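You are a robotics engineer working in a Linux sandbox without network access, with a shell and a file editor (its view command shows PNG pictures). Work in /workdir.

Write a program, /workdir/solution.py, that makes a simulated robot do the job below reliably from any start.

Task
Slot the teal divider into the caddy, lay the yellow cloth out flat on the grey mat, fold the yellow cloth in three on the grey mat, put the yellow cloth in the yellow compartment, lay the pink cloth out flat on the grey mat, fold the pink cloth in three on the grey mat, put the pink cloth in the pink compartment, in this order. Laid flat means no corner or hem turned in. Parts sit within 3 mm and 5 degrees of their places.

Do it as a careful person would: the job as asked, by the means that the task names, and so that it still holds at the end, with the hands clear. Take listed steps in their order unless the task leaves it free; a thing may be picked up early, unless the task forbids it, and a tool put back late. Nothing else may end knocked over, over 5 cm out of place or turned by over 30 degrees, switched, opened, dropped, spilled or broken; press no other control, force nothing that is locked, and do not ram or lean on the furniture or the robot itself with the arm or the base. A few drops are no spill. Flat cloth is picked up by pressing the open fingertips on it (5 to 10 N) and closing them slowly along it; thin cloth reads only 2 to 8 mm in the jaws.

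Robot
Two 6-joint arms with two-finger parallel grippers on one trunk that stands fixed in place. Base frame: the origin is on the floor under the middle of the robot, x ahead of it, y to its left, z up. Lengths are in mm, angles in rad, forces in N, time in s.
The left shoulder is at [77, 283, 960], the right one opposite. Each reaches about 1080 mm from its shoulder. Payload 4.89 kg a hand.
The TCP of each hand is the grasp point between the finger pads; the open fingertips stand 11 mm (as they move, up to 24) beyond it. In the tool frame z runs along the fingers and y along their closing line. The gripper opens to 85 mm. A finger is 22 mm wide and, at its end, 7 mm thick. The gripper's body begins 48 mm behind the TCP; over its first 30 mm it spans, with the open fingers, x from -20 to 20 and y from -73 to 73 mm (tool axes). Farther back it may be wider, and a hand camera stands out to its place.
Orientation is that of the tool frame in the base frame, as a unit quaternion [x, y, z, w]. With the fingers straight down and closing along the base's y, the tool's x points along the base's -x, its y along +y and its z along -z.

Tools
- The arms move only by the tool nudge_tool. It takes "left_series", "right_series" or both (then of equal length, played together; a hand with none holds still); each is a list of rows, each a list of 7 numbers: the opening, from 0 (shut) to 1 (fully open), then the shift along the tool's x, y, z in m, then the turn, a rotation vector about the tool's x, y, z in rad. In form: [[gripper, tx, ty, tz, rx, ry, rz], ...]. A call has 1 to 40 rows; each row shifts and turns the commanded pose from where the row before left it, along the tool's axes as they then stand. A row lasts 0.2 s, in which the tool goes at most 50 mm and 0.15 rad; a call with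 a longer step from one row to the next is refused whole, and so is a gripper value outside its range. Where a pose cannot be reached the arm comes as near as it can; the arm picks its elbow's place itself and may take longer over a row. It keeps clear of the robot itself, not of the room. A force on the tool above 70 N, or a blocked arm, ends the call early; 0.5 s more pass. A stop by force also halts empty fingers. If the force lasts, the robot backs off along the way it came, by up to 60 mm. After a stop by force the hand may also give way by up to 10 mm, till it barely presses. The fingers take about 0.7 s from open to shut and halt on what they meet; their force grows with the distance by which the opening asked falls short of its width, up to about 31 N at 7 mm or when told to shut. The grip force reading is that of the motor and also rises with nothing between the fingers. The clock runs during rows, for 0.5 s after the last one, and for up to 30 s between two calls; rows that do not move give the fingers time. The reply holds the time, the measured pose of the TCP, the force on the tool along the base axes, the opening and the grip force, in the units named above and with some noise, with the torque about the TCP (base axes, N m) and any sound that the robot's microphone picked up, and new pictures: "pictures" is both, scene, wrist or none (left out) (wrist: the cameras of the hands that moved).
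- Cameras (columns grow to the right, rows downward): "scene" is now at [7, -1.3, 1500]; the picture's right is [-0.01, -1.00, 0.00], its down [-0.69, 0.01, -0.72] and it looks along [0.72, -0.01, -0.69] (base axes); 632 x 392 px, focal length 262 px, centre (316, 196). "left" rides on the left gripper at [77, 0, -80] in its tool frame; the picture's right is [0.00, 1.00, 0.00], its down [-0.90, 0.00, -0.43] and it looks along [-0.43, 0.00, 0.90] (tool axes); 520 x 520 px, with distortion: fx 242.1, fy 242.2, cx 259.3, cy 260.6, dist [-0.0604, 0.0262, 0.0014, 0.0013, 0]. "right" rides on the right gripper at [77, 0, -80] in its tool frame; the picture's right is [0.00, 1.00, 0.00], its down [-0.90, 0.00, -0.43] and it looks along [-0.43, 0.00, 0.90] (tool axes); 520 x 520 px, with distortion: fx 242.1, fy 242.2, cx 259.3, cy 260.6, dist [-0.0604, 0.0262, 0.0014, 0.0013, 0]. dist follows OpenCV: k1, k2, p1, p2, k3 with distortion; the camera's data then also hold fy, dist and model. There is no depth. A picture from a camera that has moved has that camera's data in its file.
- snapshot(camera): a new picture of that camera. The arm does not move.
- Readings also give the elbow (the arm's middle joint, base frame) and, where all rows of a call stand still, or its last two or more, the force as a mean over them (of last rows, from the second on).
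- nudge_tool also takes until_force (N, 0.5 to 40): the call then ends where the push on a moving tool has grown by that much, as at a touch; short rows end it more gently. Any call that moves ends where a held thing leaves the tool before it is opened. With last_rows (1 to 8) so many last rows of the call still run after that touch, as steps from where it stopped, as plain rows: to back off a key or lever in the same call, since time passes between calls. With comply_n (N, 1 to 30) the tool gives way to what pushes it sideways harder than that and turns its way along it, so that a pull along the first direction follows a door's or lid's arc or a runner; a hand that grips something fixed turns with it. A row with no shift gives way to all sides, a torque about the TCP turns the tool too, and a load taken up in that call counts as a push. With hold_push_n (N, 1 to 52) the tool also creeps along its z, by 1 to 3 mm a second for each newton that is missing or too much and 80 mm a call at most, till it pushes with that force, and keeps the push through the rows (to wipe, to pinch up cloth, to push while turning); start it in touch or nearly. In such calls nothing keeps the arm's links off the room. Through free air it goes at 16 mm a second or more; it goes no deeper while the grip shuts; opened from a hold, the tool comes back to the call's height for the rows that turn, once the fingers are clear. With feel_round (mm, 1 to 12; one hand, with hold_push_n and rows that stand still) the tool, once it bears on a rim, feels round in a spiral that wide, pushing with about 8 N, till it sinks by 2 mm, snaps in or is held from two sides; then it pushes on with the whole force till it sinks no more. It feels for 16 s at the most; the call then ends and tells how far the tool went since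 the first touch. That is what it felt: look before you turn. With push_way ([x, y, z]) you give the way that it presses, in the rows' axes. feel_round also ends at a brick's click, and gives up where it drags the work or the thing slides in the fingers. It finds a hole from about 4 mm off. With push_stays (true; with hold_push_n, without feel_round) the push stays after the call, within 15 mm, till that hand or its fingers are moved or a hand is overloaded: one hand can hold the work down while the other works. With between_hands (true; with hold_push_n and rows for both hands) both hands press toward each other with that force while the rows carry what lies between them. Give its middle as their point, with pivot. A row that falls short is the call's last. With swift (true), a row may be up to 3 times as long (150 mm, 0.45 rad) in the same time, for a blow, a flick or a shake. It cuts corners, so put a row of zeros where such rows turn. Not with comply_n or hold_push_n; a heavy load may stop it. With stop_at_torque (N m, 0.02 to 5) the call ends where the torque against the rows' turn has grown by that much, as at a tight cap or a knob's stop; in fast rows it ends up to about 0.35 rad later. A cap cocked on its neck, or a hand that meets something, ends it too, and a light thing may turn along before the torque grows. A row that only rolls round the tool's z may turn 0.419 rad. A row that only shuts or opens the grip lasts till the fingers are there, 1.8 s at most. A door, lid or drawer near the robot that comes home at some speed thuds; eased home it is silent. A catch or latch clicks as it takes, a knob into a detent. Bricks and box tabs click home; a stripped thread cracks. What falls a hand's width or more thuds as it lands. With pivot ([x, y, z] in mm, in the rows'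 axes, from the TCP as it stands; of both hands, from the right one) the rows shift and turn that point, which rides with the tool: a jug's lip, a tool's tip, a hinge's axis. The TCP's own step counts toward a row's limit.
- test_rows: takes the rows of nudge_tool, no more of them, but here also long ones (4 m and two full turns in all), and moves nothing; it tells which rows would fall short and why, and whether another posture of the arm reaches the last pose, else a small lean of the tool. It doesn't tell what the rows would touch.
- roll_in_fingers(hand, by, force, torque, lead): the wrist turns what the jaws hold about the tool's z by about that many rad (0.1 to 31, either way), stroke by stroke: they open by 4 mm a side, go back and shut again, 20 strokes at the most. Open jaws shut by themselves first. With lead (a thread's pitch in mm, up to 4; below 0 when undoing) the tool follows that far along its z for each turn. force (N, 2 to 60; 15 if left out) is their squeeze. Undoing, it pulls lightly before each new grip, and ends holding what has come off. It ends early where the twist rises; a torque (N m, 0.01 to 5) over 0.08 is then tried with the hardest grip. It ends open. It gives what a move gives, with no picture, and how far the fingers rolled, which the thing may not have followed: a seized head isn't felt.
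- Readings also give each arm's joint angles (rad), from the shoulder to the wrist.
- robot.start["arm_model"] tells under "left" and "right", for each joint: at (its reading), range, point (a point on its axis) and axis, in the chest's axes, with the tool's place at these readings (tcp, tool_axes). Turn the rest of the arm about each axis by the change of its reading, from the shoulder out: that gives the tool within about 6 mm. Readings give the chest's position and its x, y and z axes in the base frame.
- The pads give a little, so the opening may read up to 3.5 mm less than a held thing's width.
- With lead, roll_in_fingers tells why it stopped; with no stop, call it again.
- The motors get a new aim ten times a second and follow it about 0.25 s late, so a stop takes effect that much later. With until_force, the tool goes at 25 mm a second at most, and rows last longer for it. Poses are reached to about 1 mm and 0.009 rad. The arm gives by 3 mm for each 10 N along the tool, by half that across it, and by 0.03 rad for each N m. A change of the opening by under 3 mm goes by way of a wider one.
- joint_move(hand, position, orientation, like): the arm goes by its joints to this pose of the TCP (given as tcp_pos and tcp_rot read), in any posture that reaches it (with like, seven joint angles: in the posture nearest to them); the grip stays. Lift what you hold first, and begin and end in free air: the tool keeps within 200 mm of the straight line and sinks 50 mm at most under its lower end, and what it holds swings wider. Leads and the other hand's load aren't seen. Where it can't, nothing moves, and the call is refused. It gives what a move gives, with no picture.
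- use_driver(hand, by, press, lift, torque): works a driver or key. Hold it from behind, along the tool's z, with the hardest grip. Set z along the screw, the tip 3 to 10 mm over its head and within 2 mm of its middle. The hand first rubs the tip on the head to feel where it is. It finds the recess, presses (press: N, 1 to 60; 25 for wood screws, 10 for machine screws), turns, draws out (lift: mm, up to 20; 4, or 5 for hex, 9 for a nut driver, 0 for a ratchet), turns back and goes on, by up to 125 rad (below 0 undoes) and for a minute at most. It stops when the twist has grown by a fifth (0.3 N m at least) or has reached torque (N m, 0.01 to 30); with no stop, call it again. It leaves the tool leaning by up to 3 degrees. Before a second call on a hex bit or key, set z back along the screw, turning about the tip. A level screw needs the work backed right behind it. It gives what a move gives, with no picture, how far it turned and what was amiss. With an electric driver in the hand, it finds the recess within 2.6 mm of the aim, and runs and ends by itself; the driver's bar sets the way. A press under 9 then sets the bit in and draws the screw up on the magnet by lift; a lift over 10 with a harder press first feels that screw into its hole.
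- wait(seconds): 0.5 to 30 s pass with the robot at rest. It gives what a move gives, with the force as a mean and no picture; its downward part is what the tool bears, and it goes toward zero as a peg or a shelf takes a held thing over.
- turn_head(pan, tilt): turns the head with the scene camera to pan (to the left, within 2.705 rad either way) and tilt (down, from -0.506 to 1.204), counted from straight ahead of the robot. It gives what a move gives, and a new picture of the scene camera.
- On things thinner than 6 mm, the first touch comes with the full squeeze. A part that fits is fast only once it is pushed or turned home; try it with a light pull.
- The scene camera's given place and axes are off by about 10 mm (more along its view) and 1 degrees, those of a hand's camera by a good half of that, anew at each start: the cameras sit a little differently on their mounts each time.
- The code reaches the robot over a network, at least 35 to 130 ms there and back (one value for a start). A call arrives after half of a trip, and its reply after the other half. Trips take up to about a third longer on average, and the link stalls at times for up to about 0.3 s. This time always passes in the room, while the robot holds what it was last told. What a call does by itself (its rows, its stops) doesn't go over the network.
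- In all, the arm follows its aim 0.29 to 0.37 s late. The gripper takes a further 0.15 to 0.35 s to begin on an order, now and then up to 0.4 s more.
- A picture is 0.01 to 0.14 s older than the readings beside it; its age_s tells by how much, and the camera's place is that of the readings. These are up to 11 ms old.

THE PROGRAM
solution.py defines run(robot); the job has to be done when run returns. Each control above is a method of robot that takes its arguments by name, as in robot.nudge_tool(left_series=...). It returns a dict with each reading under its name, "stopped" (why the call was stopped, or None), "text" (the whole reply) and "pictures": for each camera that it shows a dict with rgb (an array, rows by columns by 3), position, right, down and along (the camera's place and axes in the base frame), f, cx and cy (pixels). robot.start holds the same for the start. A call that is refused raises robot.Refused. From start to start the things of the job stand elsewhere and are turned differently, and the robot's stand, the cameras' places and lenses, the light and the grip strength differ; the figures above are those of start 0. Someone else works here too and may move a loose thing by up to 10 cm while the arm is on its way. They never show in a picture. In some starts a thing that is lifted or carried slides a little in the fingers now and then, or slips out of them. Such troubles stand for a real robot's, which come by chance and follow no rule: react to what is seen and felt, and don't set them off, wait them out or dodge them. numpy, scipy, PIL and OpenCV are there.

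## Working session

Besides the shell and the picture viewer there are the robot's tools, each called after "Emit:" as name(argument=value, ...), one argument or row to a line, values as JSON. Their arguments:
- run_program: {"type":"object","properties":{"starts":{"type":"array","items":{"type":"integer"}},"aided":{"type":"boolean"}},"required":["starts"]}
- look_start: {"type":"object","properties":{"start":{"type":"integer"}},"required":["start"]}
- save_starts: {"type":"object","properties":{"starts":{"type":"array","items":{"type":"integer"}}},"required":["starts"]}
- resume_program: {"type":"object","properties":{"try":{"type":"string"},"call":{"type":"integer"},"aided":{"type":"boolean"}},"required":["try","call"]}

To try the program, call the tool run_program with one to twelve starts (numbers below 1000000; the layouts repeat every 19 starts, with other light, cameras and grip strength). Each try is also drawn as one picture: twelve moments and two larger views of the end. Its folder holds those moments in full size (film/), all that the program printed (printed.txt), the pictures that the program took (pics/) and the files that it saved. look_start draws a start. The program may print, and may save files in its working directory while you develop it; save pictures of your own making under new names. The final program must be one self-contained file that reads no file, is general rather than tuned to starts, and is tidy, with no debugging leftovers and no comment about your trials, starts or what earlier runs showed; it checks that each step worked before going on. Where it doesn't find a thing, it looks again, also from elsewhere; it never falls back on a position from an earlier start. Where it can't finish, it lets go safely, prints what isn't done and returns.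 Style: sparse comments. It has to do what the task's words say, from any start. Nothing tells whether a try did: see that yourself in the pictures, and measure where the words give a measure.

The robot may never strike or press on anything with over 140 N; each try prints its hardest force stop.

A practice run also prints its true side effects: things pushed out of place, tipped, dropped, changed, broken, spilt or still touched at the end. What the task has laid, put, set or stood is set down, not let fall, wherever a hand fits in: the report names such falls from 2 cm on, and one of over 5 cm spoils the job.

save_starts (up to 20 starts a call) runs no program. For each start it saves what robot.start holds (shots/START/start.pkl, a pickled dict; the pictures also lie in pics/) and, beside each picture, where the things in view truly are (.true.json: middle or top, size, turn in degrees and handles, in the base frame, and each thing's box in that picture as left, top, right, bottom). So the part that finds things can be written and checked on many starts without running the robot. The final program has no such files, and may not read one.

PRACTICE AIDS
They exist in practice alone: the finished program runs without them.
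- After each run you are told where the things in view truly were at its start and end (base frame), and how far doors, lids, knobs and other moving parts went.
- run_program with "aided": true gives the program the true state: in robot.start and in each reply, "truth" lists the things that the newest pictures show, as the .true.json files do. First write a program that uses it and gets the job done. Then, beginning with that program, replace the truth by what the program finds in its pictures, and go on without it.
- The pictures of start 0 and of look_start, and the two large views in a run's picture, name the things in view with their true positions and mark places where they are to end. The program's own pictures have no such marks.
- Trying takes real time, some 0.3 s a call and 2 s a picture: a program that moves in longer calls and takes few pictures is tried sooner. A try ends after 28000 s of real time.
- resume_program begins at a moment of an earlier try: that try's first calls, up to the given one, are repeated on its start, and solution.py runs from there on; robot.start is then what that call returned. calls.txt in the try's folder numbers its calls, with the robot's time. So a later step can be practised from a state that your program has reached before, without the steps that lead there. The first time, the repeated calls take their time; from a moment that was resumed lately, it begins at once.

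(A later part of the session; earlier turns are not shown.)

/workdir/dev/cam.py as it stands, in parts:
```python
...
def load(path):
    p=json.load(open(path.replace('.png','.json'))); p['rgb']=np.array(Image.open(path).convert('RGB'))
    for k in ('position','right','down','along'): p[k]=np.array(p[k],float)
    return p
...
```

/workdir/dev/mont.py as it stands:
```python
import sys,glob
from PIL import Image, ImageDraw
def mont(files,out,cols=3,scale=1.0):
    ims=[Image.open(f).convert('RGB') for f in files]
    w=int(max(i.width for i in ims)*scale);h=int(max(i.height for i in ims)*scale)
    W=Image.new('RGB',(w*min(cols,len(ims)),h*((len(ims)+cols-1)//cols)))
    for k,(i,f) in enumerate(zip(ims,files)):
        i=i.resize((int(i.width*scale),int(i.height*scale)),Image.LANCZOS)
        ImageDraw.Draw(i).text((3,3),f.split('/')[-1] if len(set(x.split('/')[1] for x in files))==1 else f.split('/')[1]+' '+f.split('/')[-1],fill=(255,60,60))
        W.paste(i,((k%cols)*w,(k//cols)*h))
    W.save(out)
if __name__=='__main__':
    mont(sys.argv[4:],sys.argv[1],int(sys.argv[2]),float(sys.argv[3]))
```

Emit:
run_program(
  starts=[76,78,88,93,83,80,82,85,89,96,81,90],
  aided=true,
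)

```text
start 76: the program ran to its end; ended at 480 s after 215 calls; force stops 0; side effects: none; picture: runs/029_start76/film.png
truly, at the start (base frame, mm): caddy divider middle [1021.0, -112.0, 768.0], turned -69.0 degrees; yellow cloth middle [703.0, 300.0, 756.0]; grey mat top [760.0, -25.0, 742.0], turned -90.0 degrees; yellow compartment top [765.0, -285.0, 745.0], turned -90.0 degrees; pink cloth middle [877.0, 318.0, 757.0]; pink compartment top [765.0, -415.0, 745.0], turned -90.0 degrees; cloth caddy middle [765.0, -350.0, 760.0], turned -90.0 degrees; tin middle [715.0, 470.0, 749.0], turned -78.0 degrees; wash tub middle [792.0, 311.0, 757.0], turned -85.0 degrees; pink box right front ear middle [689.0, 568.0, 741.0], turned to -0.0 degrees (shut 90.0, open 0.0); ring cutter middle [815.0, 470.0, 750.0], turned -90.0 degrees
truly, at the end (base frame, mm): caddy divider middle [760.0, -24.0, 744.0], turned -65.0 degrees; yellow cloth middle [703.0, 300.0, 756.0]; grey mat top [760.0, -25.0, 742.0], turned -90.0 degrees; yellow compartment top [765.0, -285.0, 745.0], turned -90.0 degrees; pink cloth middle [877.0, 318.0, 757.0]; pink compartment top [765.0, -415.0, 745.0], turned -90.0 degrees; tin middle [715.0, 470.0, 749.0], turned -78.0 degrees; pink box right front ear middle [689.0, 568.0, 741.0], turned to -0.0 degrees (shut 90.0, open 0.0); pink box inner wall middle [633.0, 680.0, 741.0], turned to -0.0 degrees (shut 90.0, open 0.0); cloth caddy middle [765.0, -350.0, 760.0], turned -90.0 degrees; pink box wall top middle [661.0, 680.0, 741.0], turned to -0.0 degrees (shut 90.0, open 0.0); pink box front wall middle [690.0, 680.0, 741.0], turned to -0.0 degrees (shut 90.0, open 0.0)
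truly, parts that move: pink box right front ear turns from 90 (shut) to 0 (open) degrees: -0 at the start, -0 to -0 on the way, -0 at the end; pink box inner wall turns from 90 (shut) to 0 (open) degrees: -0 at the start, -0 to -0 on the way, -0 at the end; pink box wall top turns from 90 (shut) to 0 (open) degrees: -0 at the start, -0 to -0 on the way, -0 at the end; pink box front wall turns from 90 (shut) to 0 (open) degrees: -0 at the start, -0 to -0 on the way, -0 at the end

start 78: the program ran to its end; ended at 136 s after 79 calls; force stops 0; side effects: none; picture: runs/029_start78/film.png
truly, at the start (base frame, mm): caddy divider middle [1006.0, -160.0, 768.0], turned -91.0 degrees; yellow cloth middle [709.0, 200.0, 756.0]; grey mat top [760.0, -125.0, 742.0], turned -90.0 degrees; yellow compartment top [765.0, -385.0, 745.0], turned -90.0 degrees; pink cloth middle [882.0, 183.0, 757.0]; pink compartment top [765.0, -515.0, 745.0], turned -90.0 degrees; tin middle [715.0, 370.0, 749.0], turned -78.0 degrees; wash tub middle [798.0, 194.0, 757.0], turned -96.0 degrees; ring cutter middle [815.0, 370.0, 750.0], turned -90.0 degrees; pink box right front ear middle [689.0, 468.0, 741.0], turned to -0.0 degrees (shut 90.0, open 0.0); cloth caddy middle [765.0, -450.0, 760.0], turned -90.0 degrees; pink box right side middle [791.0, 468.0, 741.0], turned to 0.0 degrees (shut 90.0, open 0.0); pink box inner wall middle [633.0, 580.0, 741.0], turned to -0.0 degrees (shut 90.0, open 0.0); pink box wall top middle [661.0, 580.0, 741.0], turned to -0.0 degrees (shut 90.0, open 0.0); pink box front wall middle [690.0, 580.0, 741.0], turned to -0.0 degrees (shut 90.0, open 0.0)
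truly, at the end (base frame, mm): caddy divider middle [768.0, -452.0, 767.0], turned 0.0 degrees; yellow cloth middle [709.0, 200.0, 756.0]; grey mat top [760.0, -125.0, 742.0], turned -90.0 degrees; yellow compartment top [769.0, -387.0, 745.0], turned -90.0 degrees; pink cloth middle [882.0, 183.0, 757.0]; pink compartment top [769.0, -517.0, 745.0], turned -90.0 degrees; pink box inner wall middle [633.0, 580.0, 741.0], turned to -0.0 degrees (shut 90.0, open 0.0); pink box right front ear middle [689.0, 468.0, 741.0], turned to -0.0 degrees (shut 90.0, open 0.0); pink box wall top middle [661.0, 580.0, 741.0], turned to -0.0 degrees (shut 90.0, open 0.0); tin middle [715.0, 370.0, 749.0], turned -78.0 degrees; pink box front wall middle [690.0, 580.0, 741.0], turned to -0.0 degrees (shut 90.0, open 0.0); cloth caddy middle [769.0, -452.0, 760.0], turned -90.0 degrees; pink box right side middle [791.0, 468.0, 741.0], turned to 0.0 degrees (shut 90.0, open 0.0)
truly, parts that move: pink box right front ear turns from 90 (shut) to 0 (open) degrees: -0 at the start, -0 to -0 on the way, -0 at the end; pink box right side turns from 90 (shut) to 0 (open) degrees: 0 at the start, 0 to 0 on the way, 0 at the end; pink box inner wall turns from 90 (shut) to 0 (open) degrees: -0 at the start, -0 to -0 on the way, -0 at the end; pink box wall top turns from 90 (shut) to 0 (open) degrees: -0 at the start, -0 to -0 on the way, -0 at the end; pink box front wall turns from 90 (shut) to 0 (open) degrees: -0 at the start, -0 to -0 on the way, -0 at the end; pink box left front ear turns from 90 (shut) to 0 (open) degrees: -0 at the start, -0 to -0 on the way, -0 at the end

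start 88: the program ran to its end; ended at 135 s after 78 calls; force stops 0; side effects: none; picture: runs/029_start88/film.png
truly, at the start (base frame, mm): caddy divider middle [958.0, 84.0, 768.0], turned -84.0 degrees; yellow cloth middle [685.0, 377.0, 756.0]; grey mat top [710.0, 75.0, 742.0], turned -90.0 degrees; yellow compartment top [715.0, -185.0, 745.0], turned -90.0 degrees; pink cloth middle [859.0, 370.0, 757.0]; pink compartment top [715.0, -315.0, 745.0], turned -90.0 degrees; wash tub middle [774.0, 375.0, 757.0], turned -93.0 degrees; tin middle [665.0, 570.0, 749.0], turned -78.0 degrees; ring cutter middle [765.0, 570.0, 750.0], turned -90.0 degrees; cloth caddy middle [715.0, -250.0, 760.0], turned -90.0 degrees; pink box right side middle [741.0, 668.0, 741.0], turned to 0.0 degrees (shut 90.0, open 0.0); pink box right front ear middle [639.0, 668.0, 741.0], turned to -0.0 degrees (shut 90.0, open 0.0); pink box right back ear middle [843.0, 668.0, 741.0], turned to 0.0 degrees (shut 90.0, open 0.0)
truly, at the end (base frame, mm): caddy divider middle [719.0, -251.0, 767.0], turned 1.0 degrees; yellow cloth middle [685.0, 377.0, 756.0]; grey mat top [710.0, 75.0, 742.0], turned -90.0 degrees; yellow compartment top [719.0, -186.0, 745.0], turned -90.0 degrees; pink cloth middle [859.0, 370.0, 757.0]; pink compartment top [720.0, -316.0, 745.0], turned -90.0 degrees; tin middle [665.0, 570.0, 749.0], turned -78.0 degrees; folded teal t-shirt middle [646.0, -656.0, 770.0], turned -89.0 degrees; folded teal t-shirt middle [643.0, -665.0, 750.0], turned -91.0 degrees; pink box right front ear middle [639.0, 668.0, 741.0], turned to -0.0 degrees (shut 90.0, open 0.0); cloth caddy middle [720.0, -251.0, 760.0], turned -90.0 degrees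; wash tub middle [774.0, 375.0, 757.0], turned -93.0 degrees; ring cutter middle [765.0, 570.0, 750.0], turned -90.0 degrees
truly, parts that move: pink box right side turns from 90 (shut) to 0 (open) degrees: 0 at the start, 0 to 0 on the way, 0 at the end; pink box right front ear turns from 90 (shut) to 0 (open) degrees: -0 at the start, -0 to -0 on the way, -0 at the end; pink box right back ear turns from 90 (shut) to 0 (open) degrees: 0 at the start, 0 to 0 on the way, 0 at the end

start 93: the program ran to its end; ended at 241 s after 129 calls; force stops 0; side effects: none; picture: runs/029_start93/film.png
truly, at the start (base frame, mm): caddy divider middle [1010.0, -75.0, 768.0], turned -112.0 degrees; yellow cloth middle [702.0, 311.0, 756.0]; grey mat top [760.0, 25.0, 742.0], turned -90.0 degrees; yellow compartment top [765.0, -235.0, 745.0], turned -90.0 degrees; pink cloth middle [876.0, 313.0, 757.0]; pink compartment top [765.0, -365.0, 745.0], turned -90.0 degrees; cloth caddy middle [765.0, -300.0, 760.0], turned -90.0 degrees; wash tub middle [791.0, 314.0, 757.0], turned -90.0 degrees; tin middle [715.0, 520.0, 749.0], turned -78.0 degrees
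truly, at the end (base frame, mm): caddy divider middle [972.0, -110.0, 746.0], turned -101.0 degrees; yellow cloth middle [702.0, 311.0, 756.0]; grey mat top [760.0, 25.0, 742.0], turned -90.0 degrees; yellow compartment top [764.0, -235.0, 745.0], turned -90.0 degrees; pink cloth middle [876.0, 313.0, 757.0]; pink compartment top [764.0, -365.0, 745.0], turned -90.0 degrees; tin middle [715.0, 520.0, 749.0], turned -78.0 degrees; pink box right front ear middle [689.0, 618.0, 741.0], turned to -0.0 degrees (shut 90.0, open 0.0); cloth caddy middle [764.0, -300.0, 760.0], turned -90.0 degrees; folded teal t-shirt middle [696.0, -706.0, 770.0], turned -89.0 degrees; pink box inner wall middle [633.0, 730.0, 741.0], turned to -0.0 degrees (shut 90.0, open 0.0)
truly, parts that move: pink box right front ear turns from 90 (shut) to 0 (open) degrees: -0 at the start, -0 to -0 on the way, -0 at the end; pink box inner wall turns from 90 (shut) to 0 (open) degrees: -0 at the start, -0 to -0 on the way, -0 at the end

start 83: the program crashed; ended at 0 s after 0 calls; force stops 0; side effects: none; picture: runs/029_start83/film.png
truly, at the start (base frame, mm): caddy divider middle [950.0, -119.0, 768.0], turned -103.0 degrees; yellow cloth middle [742.0, 307.0, 756.0]; grey mat top [710.0, -25.0, 742.0], turned -90.0 degrees; yellow compartment top [715.0, -285.0, 745.0], turned -90.0 degrees; pink cloth middle [907.0, 250.0, 757.0]; pink compartment top [715.0, -415.0, 745.0], turned -90.0 degrees; cloth caddy middle [715.0, -350.0, 760.0], turned -90.0 degrees
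truly, at the end (base frame, mm): caddy divider middle [950.0, -119.0, 768.0], turned -103.0 degrees; yellow cloth middle [742.0, 307.0, 756.0]; grey mat top [710.0, -25.0, 742.0], turned -90.0 degrees; yellow compartment top [715.0, -285.0, 745.0], turned -90.0 degrees; pink cloth middle [907.0, 250.0, 757.0]; pink compartment top [715.0, -415.0, 745.0], turned -90.0 degrees; cloth caddy middle [715.0, -350.0, 760.0], turned -90.0 degrees
Traceback (most recent call last):
  File "solution.py", line 1603, in run
    k = layout(robot)
  File "solution.py", line 1542, in layout
    return int(np.argmin(np.linalg.norm(np.array(_LAYOUTS) - (t['grey mat'][:2] + t['wash tub'][:2]), axis=1)))
                                                                                  ~^^^^^^^^^^^^
KeyError: 'wash tub'

start 80: the program ran to its end; ended at 207 s after 106 calls; force stops 0; side effects: none; picture: runs/029_start80/film.png
truly, at the start (base frame, mm): caddy divider middle [845.0, -176.0, 768.0], turned -98.0 degrees; yellow cloth middle [555.0, 252.0, 756.0]; grey mat top [610.0, -75.0, 742.0], turned -90.0 degrees; yellow compartment top [615.0, -335.0, 745.0], turned -90.0 degrees; pink cloth middle [729.0, 261.0, 757.0]; pink compartment top [615.0, -465.0, 745.0], turned -90.0 degrees; cloth caddy middle [615.0, -400.0, 760.0], turned -90.0 degrees; divider rest middle [845.0, -176.0, 749.0], turned -98.0 degrees; wash tub middle [644.0, 258.0, 757.0], turned -88.0 degrees; tin middle [565.0, 420.0, 749.0], turned -78.0 degrees; ring cutter middle [665.0, 420.0, 750.0], turned -90.0 degrees; pink box right front ear middle [539.0, 518.0, 741.0], turned to -0.0 degrees (shut 90.0, open 0.0)
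truly, at the end (base frame, mm): caddy divider middle [618.0, -399.0, 767.0], turned -180.0 degrees; yellow cloth middle [555.0, 252.0, 756.0]; grey mat top [610.0, -75.0, 742.0], turned -90.0 degrees; yellow compartment top [618.0, -334.0, 745.0], turned -90.0 degrees; pink cloth middle [729.0, 261.0, 757.0]; pink compartment top [618.0, -464.0, 745.0], turned -90.0 degrees; tin middle [565.0, 420.0, 749.0], turned -78.0 degrees; pink box right front ear middle [539.0, 518.0, 741.0], turned to -0.0 degrees (shut 90.0, open 0.0); cloth caddy middle [618.0, -399.0, 760.0], turned -90.0 degrees; ring cutter middle [665.0, 420.0, 750.0], turned -90.0 degrees; pink box right side middle [641.0, 518.0, 741.0], turned to 0.0 degrees (shut 90.0, open 0.0); pink box inner wall middle [483.0, 630.0, 741.0], turned to -0.0 degrees (shut 90.0, open 0.0); pink box wall top middle [511.0, 630.0, 741.0], turned to -0.0 degrees (shut 90.0, open 0.0); pink box front wall middle [540.0, 630.0, 741.0], turned to -0.0 degrees (shut 90.0, open 0.0); wash tub middle [644.0, 258.0, 757.0], turned -88.0 degrees; pink box middle [641.0, 630.0, 741.0], turned -90.0 degrees
truly, parts that move: pink box right front ear turns from 90 (shut) to 0 (open) degrees: -0 at the start, -0 to -0 on the way, -0 at the end; pink box right side turns from 90 (shut) to 0 (open) degrees: 0 at the start, 0 to 0 on the way, 0 at the end; pink box inner wall turns from 90 (shut) to 0 (open) degrees: -0 at the start, -0 to -0 on the way, -0 at the end; pink box wall top turns from 90 (shut) to 0 (open) degrees: -0 at the start, -0 to -0 on the way, -0 at the end; pink box front wall turns from 90 (shut) to 0 (open) degrees: -0 at the start, -0 to -0 on the way, -0 at the end

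start 82: the program ran to its end; ended at 132 s after 77 calls; force stops 0; side effects: none; picture: runs/029_start82/film.png
truly, at the start (base frame, mm): caddy divider middle [908.0, -57.0, 768.0], turned -78.0 degrees; yellow cloth middle [661.0, 314.0, 756.0]; grey mat top [660.0, -25.0, 742.0], turned -90.0 degrees; yellow compartment top [665.0, -285.0, 745.0], turned -90.0 degrees; pink cloth middle [831.0, 275.0, 757.0]; pink compartment top [665.0, -415.0, 745.0], turned -90.0 degrees; wash tub middle [748.0, 296.0, 757.0], turned -104.0 degrees; tin middle [615.0, 470.0, 749.0], turned -78.0 degrees; ring cutter middle [715.0, 470.0, 750.0], turned -90.0 degrees; cloth caddy middle [665.0, -350.0, 760.0], turned -90.0 degrees; pink box right front ear middle [589.0, 568.0, 741.0], turned to -0.0 degrees (shut 90.0, open 0.0); pink box right side middle [691.0, 568.0, 741.0], turned to 0.0 degrees (shut 90.0, open 0.0); pink box right back ear middle [793.0, 568.0, 741.0], turned to 0.0 degrees (shut 90.0, open 0.0)
truly, at the end (base frame, mm): caddy divider middle [669.0, -350.0, 767.0], turned 0.0 degrees; yellow cloth middle [661.0, 314.0, 756.0]; grey mat top [660.0, -25.0, 742.0], turned -90.0 degrees; yellow compartment top [668.0, -285.0, 745.0], turned -90.0 degrees; pink cloth middle [831.0, 275.0, 757.0]; pink compartment top [668.0, -415.0, 745.0], turned -90.0 degrees; tin middle [615.0, 470.0, 749.0], turned -78.0 degrees; pink box right front ear middle [589.0, 568.0, 741.0], turned to -0.0 degrees (shut 90.0, open 0.0); cloth caddy middle [668.0, -350.0, 760.0], turned -90.0 degrees; ring cutter middle [715.0, 470.0, 750.0], turned -90.0 degrees; pink box inner wall middle [533.0, 680.0, 741.0], turned to -0.0 degrees (shut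 90.0, open 0.0); pink box right side middle [691.0, 568.0, 741.0], turned to 0.0 degrees (shut 90.0, open 0.0); pink box wall top middle [561.0, 680.0, 741.0], turned to -0.0 degrees (shut 90.0, open 0.0); pink box front wall middle [590.0, 680.0, 741.0], turned to -0.0 degrees (shut 90.0, open 0.0); wash tub middle [748.0, 296.0, 757.0], turned -104.0 degrees; folded teal t-shirt middle [596.0, -756.0, 770.0], turned -89.0 degrees
truly, parts that move: pink box right front ear turns from 90 (shut) to 0 (open) degrees: -0 at the start, -0 to -0 on the way, -0 at the end; pink box right side turns from 90 (shut) to 0 (open) degrees: 0 at the start, 0 to 0 on the way, 0 at the end; pink box right back ear turns from 90 (shut) to 0 (open) degrees: 0 at the start, 0 to 0 on the way, 0 at the end; pink box inner wall turns from 90 (shut) to 0 (open) degrees: -0 at the start, -0 to -0 on the way, -0 at the end; pink box wall top turns from 90 (shut) to 0 (open) degrees: -0 at the start, -0 to -0 on the way, -0 at the end; pink box front wall turns from 90 (shut) to 0 (open) degrees: -0 at the start, -0 to -0 on the way, -0 at the end

start 85: the program ran to its end; ended at 141 s after 78 calls; force stops 0; side effects: none; picture: runs/029_start85/film.png
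truly, at the start (base frame, mm): caddy divider middle [967.0, -86.0, 768.0], turned -112.0 degrees; yellow cloth middle [661.0, 268.0, 756.0]; grey mat top [710.0, -25.0, 742.0], turned -90.0 degrees; yellow compartment top [715.0, -285.0, 745.0], turned -90.0 degrees; pink cloth middle [835.0, 283.0, 757.0]; pink compartment top [715.0, -415.0, 745.0], turned -90.0 degrees; tin middle [665.0, 470.0, 749.0], turned -78.0 degrees; wash tub middle [750.0, 277.0, 757.0], turned -86.0 degrees; ring cutter middle [765.0, 470.0, 750.0], turned -90.0 degrees; pink box right front ear middle [639.0, 568.0, 741.0], turned to -0.0 degrees (shut 90.0, open 0.0); cloth caddy middle [715.0, -350.0, 760.0], turned -90.0 degrees; pink box right side middle [741.0, 568.0, 741.0], turned to 0.0 degrees (shut 90.0, open 0.0); pink box right back ear middle [843.0, 568.0, 741.0], turned to 0.0 degrees (shut 90.0, open 0.0); pink box inner wall middle [583.0, 680.0, 741.0], turned to -0.0 degrees (shut 90.0, open 0.0); pink box wall top middle [611.0, 680.0, 741.0], turned to -0.0 degrees (shut 90.0, open 0.0); pink box front wall middle [640.0, 680.0, 741.0], turned to -0.0 degrees (shut 90.0, open 0.0)
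truly, at the end (base frame, mm): caddy divider middle [719.0, -351.0, 767.0], turned 0.0 degrees; yellow cloth middle [661.0, 268.0, 756.0]; grey mat top [710.0, -25.0, 742.0], turned -90.0 degrees; yellow compartment top [720.0, -286.0, 745.0], turned -90.0 degrees; pink cloth middle [835.0, 283.0, 757.0]; pink compartment top [719.0, -416.0, 745.0], turned -90.0 degrees; tin middle [665.0, 470.0, 749.0], turned -78.0 degrees; pink box right front ear middle [639.0, 568.0, 741.0], turned to -0.0 degrees (shut 90.0, open 0.0); cloth caddy middle [720.0, -351.0, 760.0], turned -90.0 degrees; pink box inner wall middle [583.0, 680.0, 741.0], turned to -0.0 degrees (shut 90.0, open 0.0); pink box wall top middle [611.0, 680.0, 741.0], turned to -0.0 degrees (shut 90.0, open 0.0); ring cutter middle [765.0, 470.0, 750.0], turned -90.0 degrees; pink box front wall middle [640.0, 680.0, 741.0], turned to -0.0 degrees (shut 90.0, open 0.0); pink box right side middle [741.0, 568.0, 741.0], turned to 0.0 degrees (shut 90.0, open 0.0); wash tub middle [750.0, 277.0, 757.0], turned -86.0 degrees
truly, parts that move: pink box right front ear turns from 90 (shut) to 0 (open) degrees: -0 at the start, -0 to -0 on the way, -0 at the end; pink box right side turns from 90 (shut) to 0 (open) degrees: 0 at the start, 0 to 0 on the way, 0 at the end; pink box right back ear turns from 90 (shut) to 0 (open) degrees: 0 at the start, 0 to 0 on the way, 0 at the end; pink box inner wall turns from 90 (shut) to 0 (open) degrees: -0 at the start, -0 to -0 on the way, -0 at the end; pink box wall top turns from 90 (shut) to 0 (open) degrees: -0 at the start, -0 to -0 on the way, -0 at the end; pink box front wall turns from 90 (shut) to 0 (open) degrees: -0 at the start, -0 to -0 on the way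, -0 at the end

start 89: the program ran to its end; ended at 106 s after 79 calls; force stops 0; side effects: none; picture: runs/029_start89/film.png
truly, at the start (base frame, mm): caddy divider middle [880.0, -11.0, 768.0], turned -95.0 degrees; yellow cloth middle [648.0, 277.0, 756.0]; grey mat top [660.0, -25.0, 742.0], turned -90.0 degrees; yellow compartment top [665.0, -285.0, 745.0], turned -90.0 degrees; pink cloth middle [818.0, 314.0, 757.0]; pink compartment top [665.0, -415.0, 745.0], turned -90.0 degrees; wash tub middle [734.0, 298.0, 757.0], turned -79.0 degrees; ring cutter middle [715.0, 470.0, 750.0], turned -90.0 degrees; tin middle [615.0, 470.0, 749.0], turned -78.0 degrees; cloth caddy middle [665.0, -350.0, 760.0], turned -90.0 degrees; pink box right side middle [691.0, 568.0, 741.0], turned to 0.0 degrees (shut 90.0, open 0.0); pink box right front ear middle [589.0, 568.0, 741.0], turned to -0.0 degrees (shut 90.0, open 0.0); pink box right back ear middle [793.0, 568.0, 741.0], turned to 0.0 degrees (shut 90.0, open 0.0); pink box right lid wing middle [893.0, 579.0, 741.0], turned to 0.0 degrees (shut 90.0, open 0.0); pink box middle [691.0, 680.0, 741.0], turned -90.0 degrees; pink box front wall middle [590.0, 680.0, 741.0], turned to -0.0 degrees (shut 90.0, open 0.0)
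truly, at the end (base frame, mm): caddy divider middle [784.0, -152.0, 764.0], turned -53.0 degrees; yellow cloth middle [648.0, 277.0, 756.0]; grey mat top [660.0, -25.0, 742.0], turned -90.0 degrees; yellow compartment top [665.0, -285.0, 745.0], turned -90.0 degrees; pink cloth middle [818.0, 314.0, 757.0]; pink compartment top [665.0, -415.0, 745.0], turned -90.0 degrees; tin middle [615.0, 470.0, 749.0], turned -78.0 degrees; pink box right front ear middle [589.0, 568.0, 741.0], turned to -0.0 degrees (shut 90.0, open 0.0); cloth caddy middle [665.0, -350.0, 760.0], turned -90.0 degrees; ring cutter middle [715.0, 470.0, 750.0], turned -90.0 degrees; pink box inner wall middle [533.0, 680.0, 741.0], turned to -0.0 degrees (shut 90.0, open 0.0); pink box right side middle [691.0, 568.0, 741.0], turned to 0.0 degrees (shut 90.0, open 0.0); pink box wall top middle [561.0, 680.0, 741.0], turned to -0.0 degrees (shut 90.0, open 0.0); pink box front wall middle [590.0, 680.0, 741.0], turned to -0.0 degrees (shut 90.0, open 0.0); wash tub middle [734.0, 298.0, 757.0], turned -79.0 degrees; folded teal t-shirt middle [596.0, -756.0, 770.0], turned -89.0 degrees
truly, parts that move: pink box right side turns from 90 (shut) to 0 (open) degrees: 0 at the start, 0 to 0 on the way, 0 at the end; pink box right front ear turns from 90 (shut) to 0 (open) degrees: -0 at the start, -0 to -0 on the way, -0 at the end; pink box right back ear turns from 90 (shut) to 0 (open) degrees: 0 at the start, 0 to 0 on the way, 0 at the end; pink box right lid wing turns from 90 (shut) to 0 (open) degrees: 0 at the start, 0 to 0 on the way, 0 at the end; pink box front wall turns from 90 (shut) to 0 (open) degrees: -0 at the start, -0 to -0 on the way, -0 at the end; pink box inner wall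 turns from 90 (shut) to 0 (open) degrees: -0 at the start, -0 to -0 on the way, -0 at the end; pink box wall top turns from 90 (shut) to 0 (open) degrees: -0 at the start, -0 to -0 on the way, -0 at the end

start 96: the program ran to its end; ended at 163 s after 93 calls; force stops 0; side effects: none; picture: runs/029_start96/film.png
truly, at the start (base frame, mm): caddy divider middle [904.0, -158.0, 768.0], turned -101.0 degrees; yellow cloth middle [596.0, 238.0, 756.0]; grey mat top [660.0, -75.0, 742.0], turned -90.0 degrees; yellow compartment top [665.0, -335.0, 745.0], turned -90.0 degrees; pink cloth middle [769.0, 218.0, 757.0]; pink compartment top [665.0, -465.0, 745.0], turned -90.0 degrees; cloth caddy middle [665.0, -400.0, 760.0], turned -90.0 degrees; wash tub middle [685.0, 230.0, 757.0], turned -97.0 degrees; tin middle [615.0, 420.0, 749.0], turned -78.0 degrees; ring cutter middle [715.0, 420.0, 750.0], turned -90.0 degrees
truly, at the end (base frame, mm): caddy divider middle [669.0, -400.0, 767.0], turned 1.0 degrees; yellow cloth middle [596.0, 238.0, 756.0]; grey mat top [660.0, -75.0, 742.0], turned -90.0 degrees; yellow compartment top [668.0, -335.0, 745.0], turned -90.0 degrees; pink cloth middle [769.0, 218.0, 757.0]; pink compartment top [669.0, -465.0, 745.0], turned -90.0 degrees; tin middle [615.0, 420.0, 749.0], turned -78.0 degrees; pink box right front ear middle [589.0, 518.0, 741.0], turned to -0.0 degrees (shut 90.0, open 0.0); cloth caddy middle [669.0, -400.0, 760.0], turned -90.0 degrees; pink box inner wall middle [533.0, 630.0, 741.0], turned to -0.0 degrees (shut 90.0, open 0.0); pink box wall top middle [561.0, 630.0, 741.0], turned to -0.0 degrees (shut 90.0, open 0.0); pink box front wall middle [590.0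, 630.0, 741.0], turned to -0.0 degrees (shut 90.0, open 0.0); ring cutter middle [715.0, 420.0, 750.0], turned -90.0 degrees; pink box right side middle [691.0, 518.0, 741.0], turned to 0.0 degrees (shut 90.0, open 0.0); pink box middle [691.0, 630.0, 741.0], turned -90.0 degrees; wash tub middle [685.0, 230.0, 757.0], turned -97.0 degrees
truly, parts that move: pink box right front ear turns from 90 (shut) to 0 (open) degrees: -0 at the start, -0 to -0 on the way, -0 at the end; pink box inner wall turns from 90 (shut) to 0 (open) degrees: -0 at the start, -0 to -0 on the way, -0 at the end; pink box wall top turns from 90 (shut) to 0 (open) degrees: -0 at the start, -0 to -0 on the way, -0 at the end; pink box front wall turns from 90 (shut) to 0 (open) degrees: -0 at the start, -0 to -0 on the way, -0 at the end; pink box right side turns from 90 (shut) to 0 (open) degrees: 0 at the start, 0 to 0 on the way, 0 at the end

start 81: the program ran to its end; ended at 138 s after 78 calls; force stops 0; side effects: none; picture: runs/029_start81/film.png
truly, at the start (base frame, mm): caddy divider middle [898.0, -115.0, 768.0], turned -71.0 degrees; yellow cloth middle [608.0, 331.0, 756.0]; grey mat top [660.0, 25.0, 742.0], turned -90.0 degrees; yellow compartment top [665.0, -235.0, 745.0], turned -90.0 degrees; pink cloth middle [781.0, 349.0, 757.0]; pink compartment top [665.0, -365.0, 745.0], turned -90.0 degrees; wash tub middle [696.0, 342.0, 757.0], turned -85.0 degrees; ring cutter middle [715.0, 520.0, 750.0], turned -90.0 degrees; tin middle [615.0, 520.0, 749.0], turned -78.0 degrees; folded teal t-shirt middle [596.0, -706.0, 770.0], turned -89.0 degrees; folded teal t-shirt middle [593.0, -715.0, 750.0], turned -91.0 degrees; pink box right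 side middle [691.0, 618.0, 741.0], turned to 0.0 degrees (shut 90.0, open 0.0); pink box right front ear middle [589.0, 618.0, 741.0], turned to -0.0 degrees (shut 90.0, open 0.0); pink box right back ear middle [793.0, 618.0, 741.0], turned to 0.0 degrees (shut 90.0, open 0.0)
truly, at the end (base frame, mm): caddy divider middle [668.0, -302.0, 767.0], turned 0.0 degrees; yellow cloth middle [608.0, 331.0, 756.0]; grey mat top [660.0, 25.0, 742.0], turned -90.0 degrees; yellow compartment top [669.0, -236.0, 745.0], turned -90.0 degrees; pink cloth middle [781.0, 349.0, 757.0]; pink compartment top [668.0, -366.0, 745.0], turned -90.0 degrees; tin middle [615.0, 520.0, 749.0], turned -78.0 degrees; pink box right front ear middle [589.0, 618.0, 741.0], turned to -0.0 degrees (shut 90.0, open 0.0); cloth caddy middle [668.0, -301.0, 760.0], turned -90.0 degrees; wash tub middle [696.0, 342.0, 757.0], turned -85.0 degrees; ring cutter middle [715.0, 520.0, 750.0], turned -90.0 degrees; folded teal t-shirt middle [596.0, -706.0, 770.0], turned -89.0 degrees; pink box right side middle [691.0, 618.0, 741.0], turned to 0.0 degrees (shut 90.0, open 0.0); folded teal t-shirt middle [593.0, -715.0, 750.0], turned -91.0 degrees; pink box inner wall middle [533.0, 730.0, 741.0], turned to -0.0 degrees (shut 90.0, open 0.0); pink box wall top middle [561.0, 730.0, 741.0], turned to -0.0 degrees (shut 90.0, open 0.0)
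truly, parts that move: pink box right side turns from 90 (shut) to 0 (open) degrees: 0 at the start, 0 to 0 on the way, 0 at the end; pink box right front ear turns from 90 (shut) to 0 (open) degrees: -0 at the start, -0 to -0 on the way, -0 at the end; pink box right back ear turns from 90 (shut) to 0 (open) degrees: 0 at the start, 0 to 0 on the way, 0 at the end; pink box inner wall turns from 90 (shut) to 0 (open) degrees: -0 at the start, -0 to -0 on the way, -0 at the end; pink box wall top turns from 90 (shut) to 0 (open) degrees: -0 at the start, -0 to -0 on the way, -0 at the end; pink box front wall turns from 90 (shut) to 0 (open) degrees: -0 at the start, -0 to -0 on the way, -0 at the end

start 90: the program ran to its end; ended at 457 s after 209 calls; force stops 0; side effects: none; picture: runs/029_start90/film.png
truly, at the start (base frame, mm): caddy divider middle [961.0, -185.0, 768.0], turned -109.0 degrees; yellow cloth middle [633.0, 209.0, 756.0]; grey mat top [710.0, -75.0, 742.0], turned -90.0 degrees; yellow compartment top [715.0, -335.0, 745.0], turned -90.0 degrees; pink cloth middle [807.0, 207.0, 757.0]; pink compartment top [715.0, -465.0, 745.0], turned -90.0 degrees; cloth caddy middle [715.0, -400.0, 760.0], turned -90.0 degrees; wash tub middle [722.0, 210.0, 757.0], turned -91.0 degrees; tin middle [665.0, 420.0, 749.0], turned -78.0 degrees; ring cutter middle [765.0, 420.0, 750.0], turned -90.0 degrees; pink box right front ear middle [639.0, 518.0, 741.0], turned to -0.0 degrees (shut 90.0, open 0.0); pink box right side middle [741.0, 518.0, 741.0], turned to 0.0 degrees (shut 90.0, open 0.0); divider rest middle [961.0, -185.0, 749.0], turned -109.0 degrees
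truly, at the end (base frame, mm): caddy divider middle [710.0, -75.0, 744.0], turned -49.0 degrees; yellow cloth middle [633.0, 209.0, 756.0]; grey mat top [710.0, -75.0, 742.0], turned -90.0 degrees; yellow compartment top [715.0, -335.0, 745.0], turned -90.0 degrees; pink cloth middle [807.0, 207.0, 757.0]; pink compartment top [715.0, -465.0, 745.0], turned -90.0 degrees; tin middle [665.0, 420.0, 749.0], turned -78.0 degrees; pink box right front ear middle [639.0, 518.0, 741.0], turned to -0.0 degrees (shut 90.0, open 0.0); pink box inner wall middle [583.0, 630.0, 741.0], turned to -0.0 degrees (shut 90.0, open 0.0); cloth caddy middle [715.0, -400.0, 760.0], turned -90.0 degrees; pink box wall top middle [611.0, 630.0, 741.0], turned to -0.0 degrees (shut 90.0, open 0.0); pink box front wall middle [640.0, 630.0, 741.0], turned to -0.0 degrees (shut 90.0, open 0.0); pink box right side middle [741.0, 518.0, 741.0], turned to 0.0 degrees (shut 90.0, open 0.0); ring cutter middle [765.0, 420.0, 750.0], turned -90.0 degrees; pink box middle [741.0, 630.0, 741.0], turned -90.0 degrees
truly, parts that move: pink box right front ear turns from 90 (shut) to 0 (open) degrees: -0 at the start, -0 to -0 on the way, -0 at the end; pink box right side turns from 90 (shut) to 0 (open) degrees: 0 at the start, 0 to 0 on the way, 0 at the end; pink box inner wall turns from 90 (shut) to 0 (open) degrees: -0 at the start, -0 to -0 on the way, -0 at the end; pink box wall top turns from 90 (shut) to 0 (open) degrees: -0 at the start, -0 to -0 on the way, -0 at the end; pink box front wall turns from 90 (shut) to 0 (open) degrees: -0 at the start, -0 to -0 on the way, -0 at the end
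```

```bash
cd /workdir && for s in 76 78 88 93 80 82 85 89 96 81 90; do echo "=== $s"; grep "VARIANT\|lying\|flat \|handed\|LOST\|FAILED\|seated T\|standing\| closed" runs/029_start$s/log.txt | cut -c1-130 | head -16; cat runs/029_start$s/printed.txt | head -3; done; python3 - <<'E'
import cv2,glob,numpy as np
T=[]
for s in (76,78,88,93,80,82,85,89,96,81,90):
    for f in sorted(glob.glob(f'/workdir/runs/029_start{s}/top*board.png'))[:1]:
        im=cv2.resize(cv2.imread(f),None,fx=0.55,fy=0.55,interpolation=cv2.INTER_AREA); cv2.putText(im,str(s),(2,14),0,0.5,(0,0,255),1); T.append(im)
T+=[T[0]*0]*(-len(T)%6)
cv2.imwrite('/workdir/v/a.png',np.vstack([np.hstack(T[i:i+6]) for i in range(0,len(T),6)]))
E
```

```text
=== 76
  50.6   standing [1021.93 -112.07  765.79] -68.68 298.3
  61.6 closed 4.9 [-0.01  0.04  0.28] [-0.03, 0.01, -0.01]
  63.9 VARIANT 0 near
  76.9 lying? [ 985.21 -114.7   744.29] 297.09 47.16 -65.9
  76.9 flat grasp left [933.07   1.88 752.99] 114.1 [  8.17 -18.26   0.  ]
  90.7 flat closed 44.8 6.11 [ 0.29  0.07 -0.12]
 111.5 lying? [764.63 -34.2  744.29] 299.95 49.37 -66.33
 111.5 flat grasp left [715.65  77.54 753.99] 113.67 [0. 0. 0.]
 124.8 flat closed 44.8 3.81 [-0.12  0.03 -0.08]
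 139.2 handed 0.0 44.8 [ 0.17 -0.12  0.2 ]
 163.9 lying? [761.12 -23.64 744.29] 300.14 49.82 -65.96
 163.9 flat grasp left [711.43  87.78 753.99] 114.04 [0. 0. 0.]
 177.5 flat closed 44.6 3.91 [ 0.08 -0.04  0.16]
 192.1 handed 0.0 44.6 [-0.03 -0.17  0.24]
 216.5 lying? [761.26 -24.29 744.29] 299.76 49.68 -65.66
 216.5 flat grasp left [710.98  86.87 753.99] 114.34 [0. 0. 0.]
=== 78
  51.2   standing [1006.19 -160.59  766.1 ] 88.75 299.05
  61.3 closed 4.8 [-0.06  0.32  0.99] [0.02, 0.03, 0.02]
  63.8 VARIANT 2 near
  76.8 lying? [ 985.87 -189.17  744.6 ] 337.25 21.14 88.06
  78.5   standing [ 973.69 -192.9   766.1 ] 88.13 291.15
  87.8 closed 4.8 [-0.01  0.   -0.06] [-0.12, -0.02, -0.03]
 130.4 seated True
=== 88
  52.5   standing [959.82  82.58 765.72] -83.49 300.66
  62.2 closed 5.0 [-0.02  0.01  0.37] [-0.03, 0.01, 0.02]
  64.7 VARIANT 12 near
  78.1 lying? [940.76  70.34 744.22] 341.26 25.24 -82.26
  79.9   standing [928.65  61.64 765.72] -82.13 292.63
  89.6 closed 4.8 [ 0.04 -0.03 -0.04] [0.01, -0.01, 0.02]
 131.0 seated True
=== 93
  55.2   standing [1010.24  -73.8   766.87] 67.07 299.03
  65.8 closed 4.7 [0.06 0.04 0.06] [0.01, -0.03, 0.02]
  68.2 VARIANT 17 near
  81.0 lying? [ 972.98 -108.9   745.37] 299.28 47.77 78.93
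  81.0 flat grasp right [ 949.55 -228.63  755.07] -101.07 [0. 0. 0.]
  90.8 flat closed 0.0 40.93 [-0.01 -0.04 -0.09]
 100.7 lying? [ 973.09 -108.64  745.37] 299.68 47.6 78.91
 100.7 flat grasp right [ 949.62 -228.36  755.07] -101.09 [0. 0. 0.]
 110.2 flat closed 0.0 43.13 [-0.23 -0.01 -0.09]
 120.2 lying? [ 973.04 -108.65  745.37] 299.88 47.61 78.95
 120.2 flat grasp right [ 949.66 -228.39  755.07] -101.05 [0. 0. 0.]
 130.2 flat closed 0.2 42.13 [-0.25  0.14  0.24]
 140.4 lying? [ 973.74 -108.82  745.37] 300.86 47.69 78.76
 140.4 flat grasp right [ 949.97 -228.49  755.07] -101.24 [0. 0. 0.]
 150.3 flat closed 0.2 41.63 [0.17 0.16 0.01]
 160.4 lying? [ 973.1  -108.82  745.37] 300.07 47.56 78.97
=== 80
  48.0   standing [ 844.05 -174.07  766.66] 82.02 296.72
  57.3 closed 4.8 [ 0.05 -0.06  0.15] [0.03, -0.03, 0.0]
  59.8 VARIANT 4 rest
  71.0 lying? [ 874.43 -179.74  745.16] 300.55 43.1 80.76
  71.0 flat grasp right [ 854.85 -300.16  754.86] -99.24 [0. 0. 0.]
  81.9 flat closed 45.3 1.34 [-0.18  0.15  0.02]
  84.0    LOST ['right'] [0.0]
  92.7 lying? [ 874.78 -181.2   745.16] 300.4 43.37 81.51
  92.7 flat grasp right [ 856.77 -301.87  754.86] -98.49 [0. 0. 0.]
 103.7 flat closed 45.0 1.14 [-0.12 -0.22  0.02]
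 124.2 lying? [610.63 -72.07 745.16] 299.22 48.65 82.11
 124.2 flat grasp left [ 593.88 -192.91  754.86] -97.89 [0. 0. 0.]
 137.6 flat closed 44.7 2.64 [-0.03 -0.09 -0.39]
 155.1 handed 5.2 44.7 [ 0.31 -0.86 -0.31]
 202.4 seated True
=== 82
  51.0   standing [907.27 -56.68 768.53] -78.51 299.51
  60.3 closed 4.7 [-0.1   0.07  0.19] [0.01, 0.02, 0.03]
  62.8 VARIANT 6 rest
  76.3   standing [909.58 -66.72 768.53] -78.31 299.64
  86.0 closed 5.0 [-0.13 -0.07  0.04] [0.01, 0.02, 0.02]
 127.7 seated True
=== 85
  55.6   standing [967.77 -86.05 767.84] 67.68 299.93
  65.3 closed 4.6 [0.01 0.01 0.21] [0.03, 0.02, 0.02]
  68.0 VARIANT 9 low
  83.4   standing [ 961.44 -104.44  767.84] 67.77 299.73
  93.2 closed 4.9 [-0.03  0.12 -0.06] [-0.02, -0.02, 0.0]
 136.9 seated True
=== 89
  51.6   standing [879.84 -10.9  766.28] 84.33 297.7
  61.1 closed 5.1 [-0.05  0.17 -0.03] [-0.03, 0.0, -0.03]
  63.7 VARIANT 13 mid
 103.6 FAILED the divider could not be picked up
=== 96
  47.6   standing [ 903.35 -158.45  766.94] 78.73 299.45
  57.2 closed 4.7 [-0.11 -0.2  -0.02] [-0.02, 0.0, -0.05]
  59.6 VARIANT 1 caddy
  71.0 lying? [ 665.51 -352.98  745.44] 297.0 44.0 0.0
  71.0 flat grasp left [ 543.51 -352.98  755.14] -180.0 [0. 0. 0.]
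  85.0 flat closed 44.9 5.56 [-0.05 -0.02  0.03]
 100.9 handed 4.8 44.9 [ 0.03 -0.55 -0.07]
 157.4 seated True
=== 81
  52.5   standing [ 897.88 -115.77  767.04] -71.13 298.02
  62.6 closed 4.8 [ 0.05  0.01 -0.17] [-0.02, 0.0, 0.01]
  65.3 VARIANT 5 far
  80.2   standing [ 923.21 -119.34  767.04] -71.15 291.48
  90.4 closed 4.8 [ 0.19 -0.11  0.06] [0.05, 0.04, -0.05]
 134.5 seated True
=== 90
  53.6   standing [ 961.48 -185.24  766.21] 70.69 297.77
  63.9 closed 4.9 [0.13 0.   0.1 ] [0.0, -0.02, -0.04]
  66.3 VARIANT 14 mid
  78.5 lying? [ 886.92 -254.84  744.71] 315.45 38.7 -49.57
  78.5 flat grasp right [ 807.8  -161.96  754.41] 130.43 [0. 0. 0.]
  89.3 flat closed 40.5 3.39 [-0.22 -0.29  0.3 ]
 110.8 lying? [704.68 -74.28 744.71] 298.67 48.87 -50.59
 110.8 flat grasp left [627.22  19.98 754.41] 129.41 [0. 0. 0.]
 124.7 flat closed 45.3 3.39 [-0.22  0.06 -0.57]
 138.7 handed 0.0 45.3 [ 0.07 -0.07  0.06]
 162.4 lying? [709.3  -73.53 744.71] 298.95 49.1 -50.29
 162.4 flat grasp left [631.35  20.32 754.41] 129.71 [0. 0. 0.]
 177.3 flat closed 44.9 3.39 [-0.28 -0.15  0.01]
 189.5 handed 0.1 44.6 [-0.07  0.01  0.07]
 213.2 lying? [711.26 -73.09 744.71] 298.19 48.96 -50.11
 213.2 flat grasp left [633.02  20.51 754.41] 129.89 [0. 0. 0.]
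```

View /workdir/v/a.png

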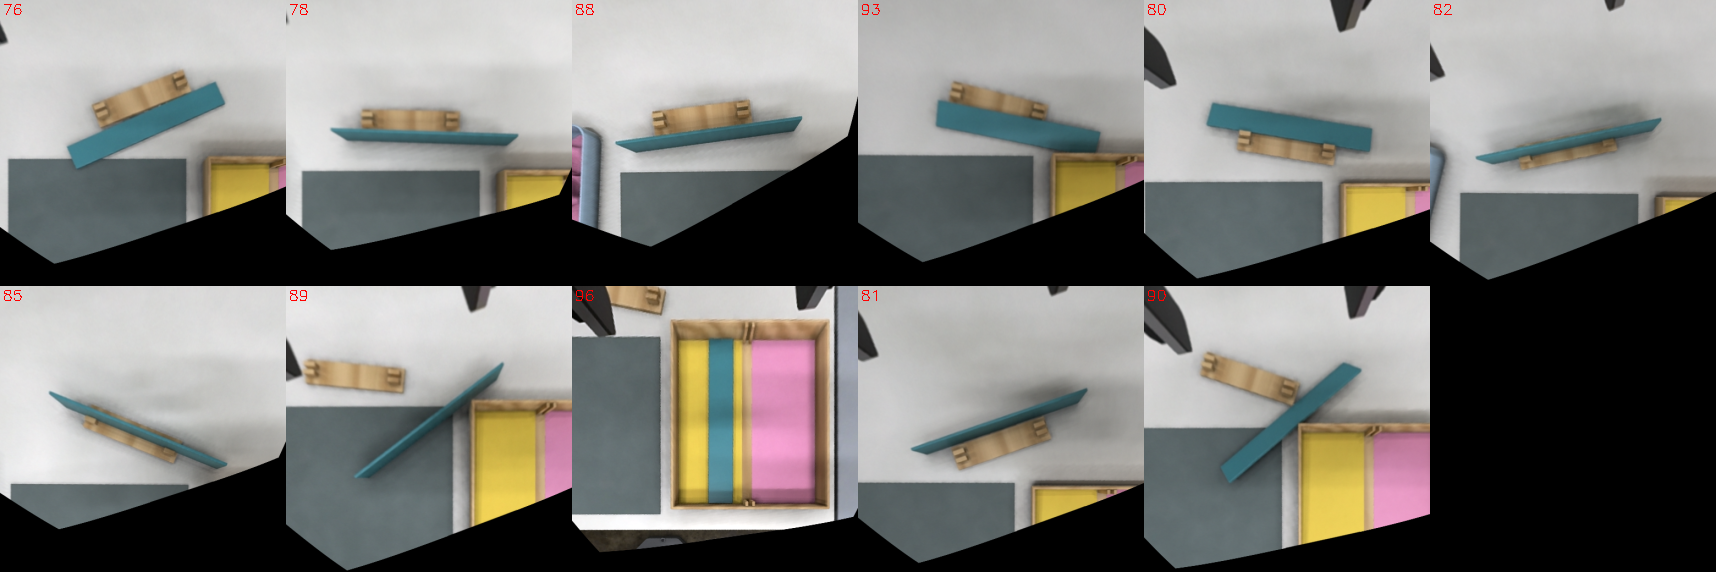

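```bash
cd /workdir && sed -n '/124.8/,/163.9/p' runs/029_start76/log.txt | cut -c1-200; grep -n " 1[234][0-9]\.. s" runs/029_start76/calls.txt | tr '\n' ';'; ls runs/029_start76/film runs/029_start89/pics | tr '\n' ' '; cat runs/029_start89/log.txt | tail -5 | cut -c1-200; python3 dev/mont.py v/a.png 4 0.8 $(ls runs/029_start89/pics/*right.png | tail -4)
```

```text
 124.8 flat closed 44.8 3.81 [-0.12  0.03 -0.08]
 139.2 handed 0.0 44.8 [ 0.17 -0.12  0.2 ]
 152.1    stopped: stopped in row 9 (left hand): the force on the tool changed by as much as was asked; the commanded pose now lies on the row's line, as far along as the tool got
 163.9 lying? [761.12 -23.64 744.29] 300.14 49.82 -65.96
68:68 122.5 s nudge_tool;69:69 124.8 s nudge_tool;70:70 126.5 s nudge_tool;71:71 129.2 s nudge_tool;72:72 132.6 s nudge_tool;73:73 135.7 s nudge_tool;74:74 139.2 s nudge_tool;75:75 142.9 s nudge_tool;76:76 145.6 s nudge_tool;77:77 148.1 s nudge_tool;runs/029_start76/film: 00_0s.png 01_29s.png 02_55s.png 03_86s.png 04_129s.png 05_171s.png 06_253s.png 07_319s.png 08_372s.png 09_415s.png 10_479s.png 11_480s.png  runs/029_start89/pics: 000_left.json 000_left.png 000_right.json 000_right.png 000_scene.json 000_scene.png 002_scene.json 002_scene.png 003_scene.json 003_scene.png 005_left.json 005_left.png 008_left.json 008_left.png 010_left.json 010_left.png 013_left.json 013_left.png 017_right.json 017_right.png 019_right.json 019_right.png 022_right.json 022_right.png 024_right.json 024_right.png 025_scene.json 025_scene.png 026_scene.json 026_scene.png 028_scene.json 028_scene.png 029_scene.json 029_scene.png 031_right.json 031_right.png 033_right.json 033_right.png 036_scene.json 036_scene.png 037_scene.json 037_scene.png 039_right.json 039_right.png 042_right.json 042_right.png 053_scene.json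 053_scene.png 054_scene.json 054_scene.png 056_right.json 056_right.png 058_right.json 058_right.png 061_right.json 061_right.png 063_right.json 063_right.png 066_right.json 066_right.png 068_right.json 068_right.png 070_right.json 070_right.png 073_right.json 073_right.png 075_right.json 075_right.png 077_right.json 077_right.png 080_right.json 080_right.png 082_right.json 082_right.png 084_right.json 084_right.png 087_right.json 087_right.png 089_right.json 089_right.png 091_right.json 091_right.png   44.3   fit_caddy [ 665.17 -350.35    0.02  148.42    8.76] 0.08 [60, 20, 20, 56, 20, 11]
  51.6   standing [879.84 -10.9  766.28] 84.33 297.7
  61.1 closed 5.1 [-0.05  0.17 -0.03] [-0.03, 0.0, -0.03]
  63.7 VARIANT 13 mid
 103.6 FAILED the divider could not be picked up
```

View /workdir/v/a.png

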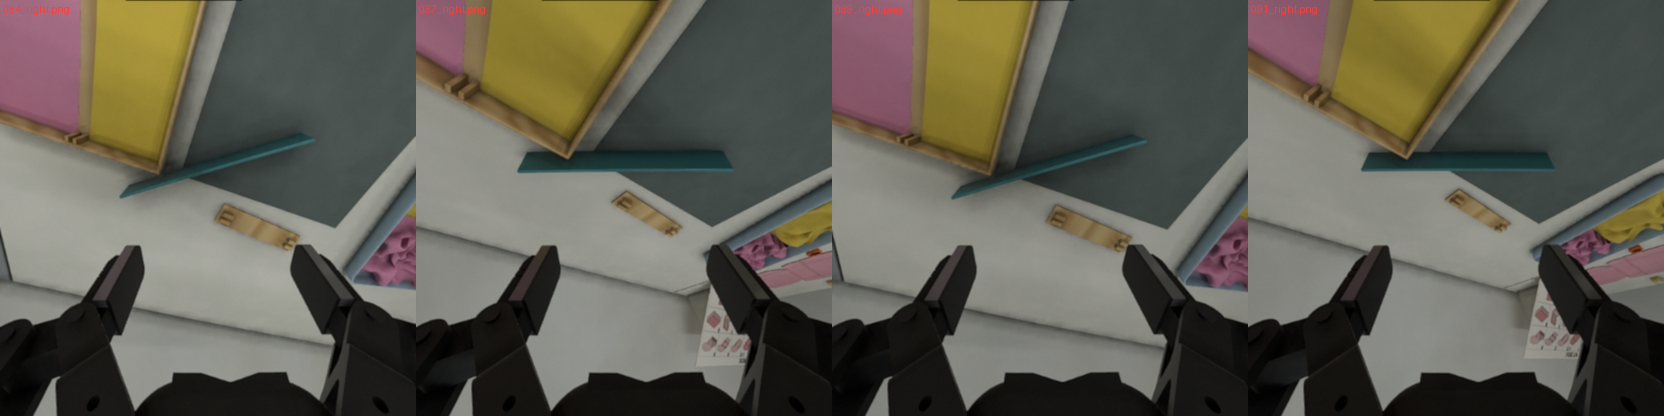

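```bash
cd /workdir && python3 - <<'E'
import pickle,numpy as np
s=pickle.load(open('shots/0/start.pkl','rb'))
for h in ('left','right'):
    m=s['arm_model'][h]; print(h,{k:np.round(m[k],2).tolist() for k in ('at','range','axis')})
E
python3 dev/mont.py v/a.png 2 1 runs/029_start76/film/04_129s.png runs/029_start76/film/09_415s.png
```

```text
left {'at': [-0.12, 0.28, 0.0, 1.45, 1.72, 1.57, -0.12], 'range': [[-2.97, 2.97], [-1.66, 1.95], [0.0, 0.0], [0.03, 2.86], [-1.15, 4.76], [-2.97, 2.97], [-3.05, 3.05]], 'axis': [[0.0, 0.0, -1.0], [-0.12, 0.99, 0.0], [0.0, 0.0, 0.0], [-0.12, 0.99, 0.0], [0.12, -0.99, 0.0], [0.99, 0.12, 0.0], [-0.0, 0.0, 1.0]]}
right {'at': [0.15, 0.01, 0.0, 1.82, 1.83, 1.57, 0.15], 'range': [[-2.97, 2.97], [-1.66, 1.95], [0.0, 0.0], [0.03, 2.86], [-1.15, 4.76], [-2.97, 2.97], [-3.05, 3.05]], 'axis': [[0.0, 0.0, 1.0], [-0.15, 0.99, 0.0], [0.0, 0.0, 0.0], [-0.15, 0.99, 0.0], [0.15, -0.99, 0.0], [-0.99, -0.15, -0.0], [0.0, 0.0, -1.0]]}
```

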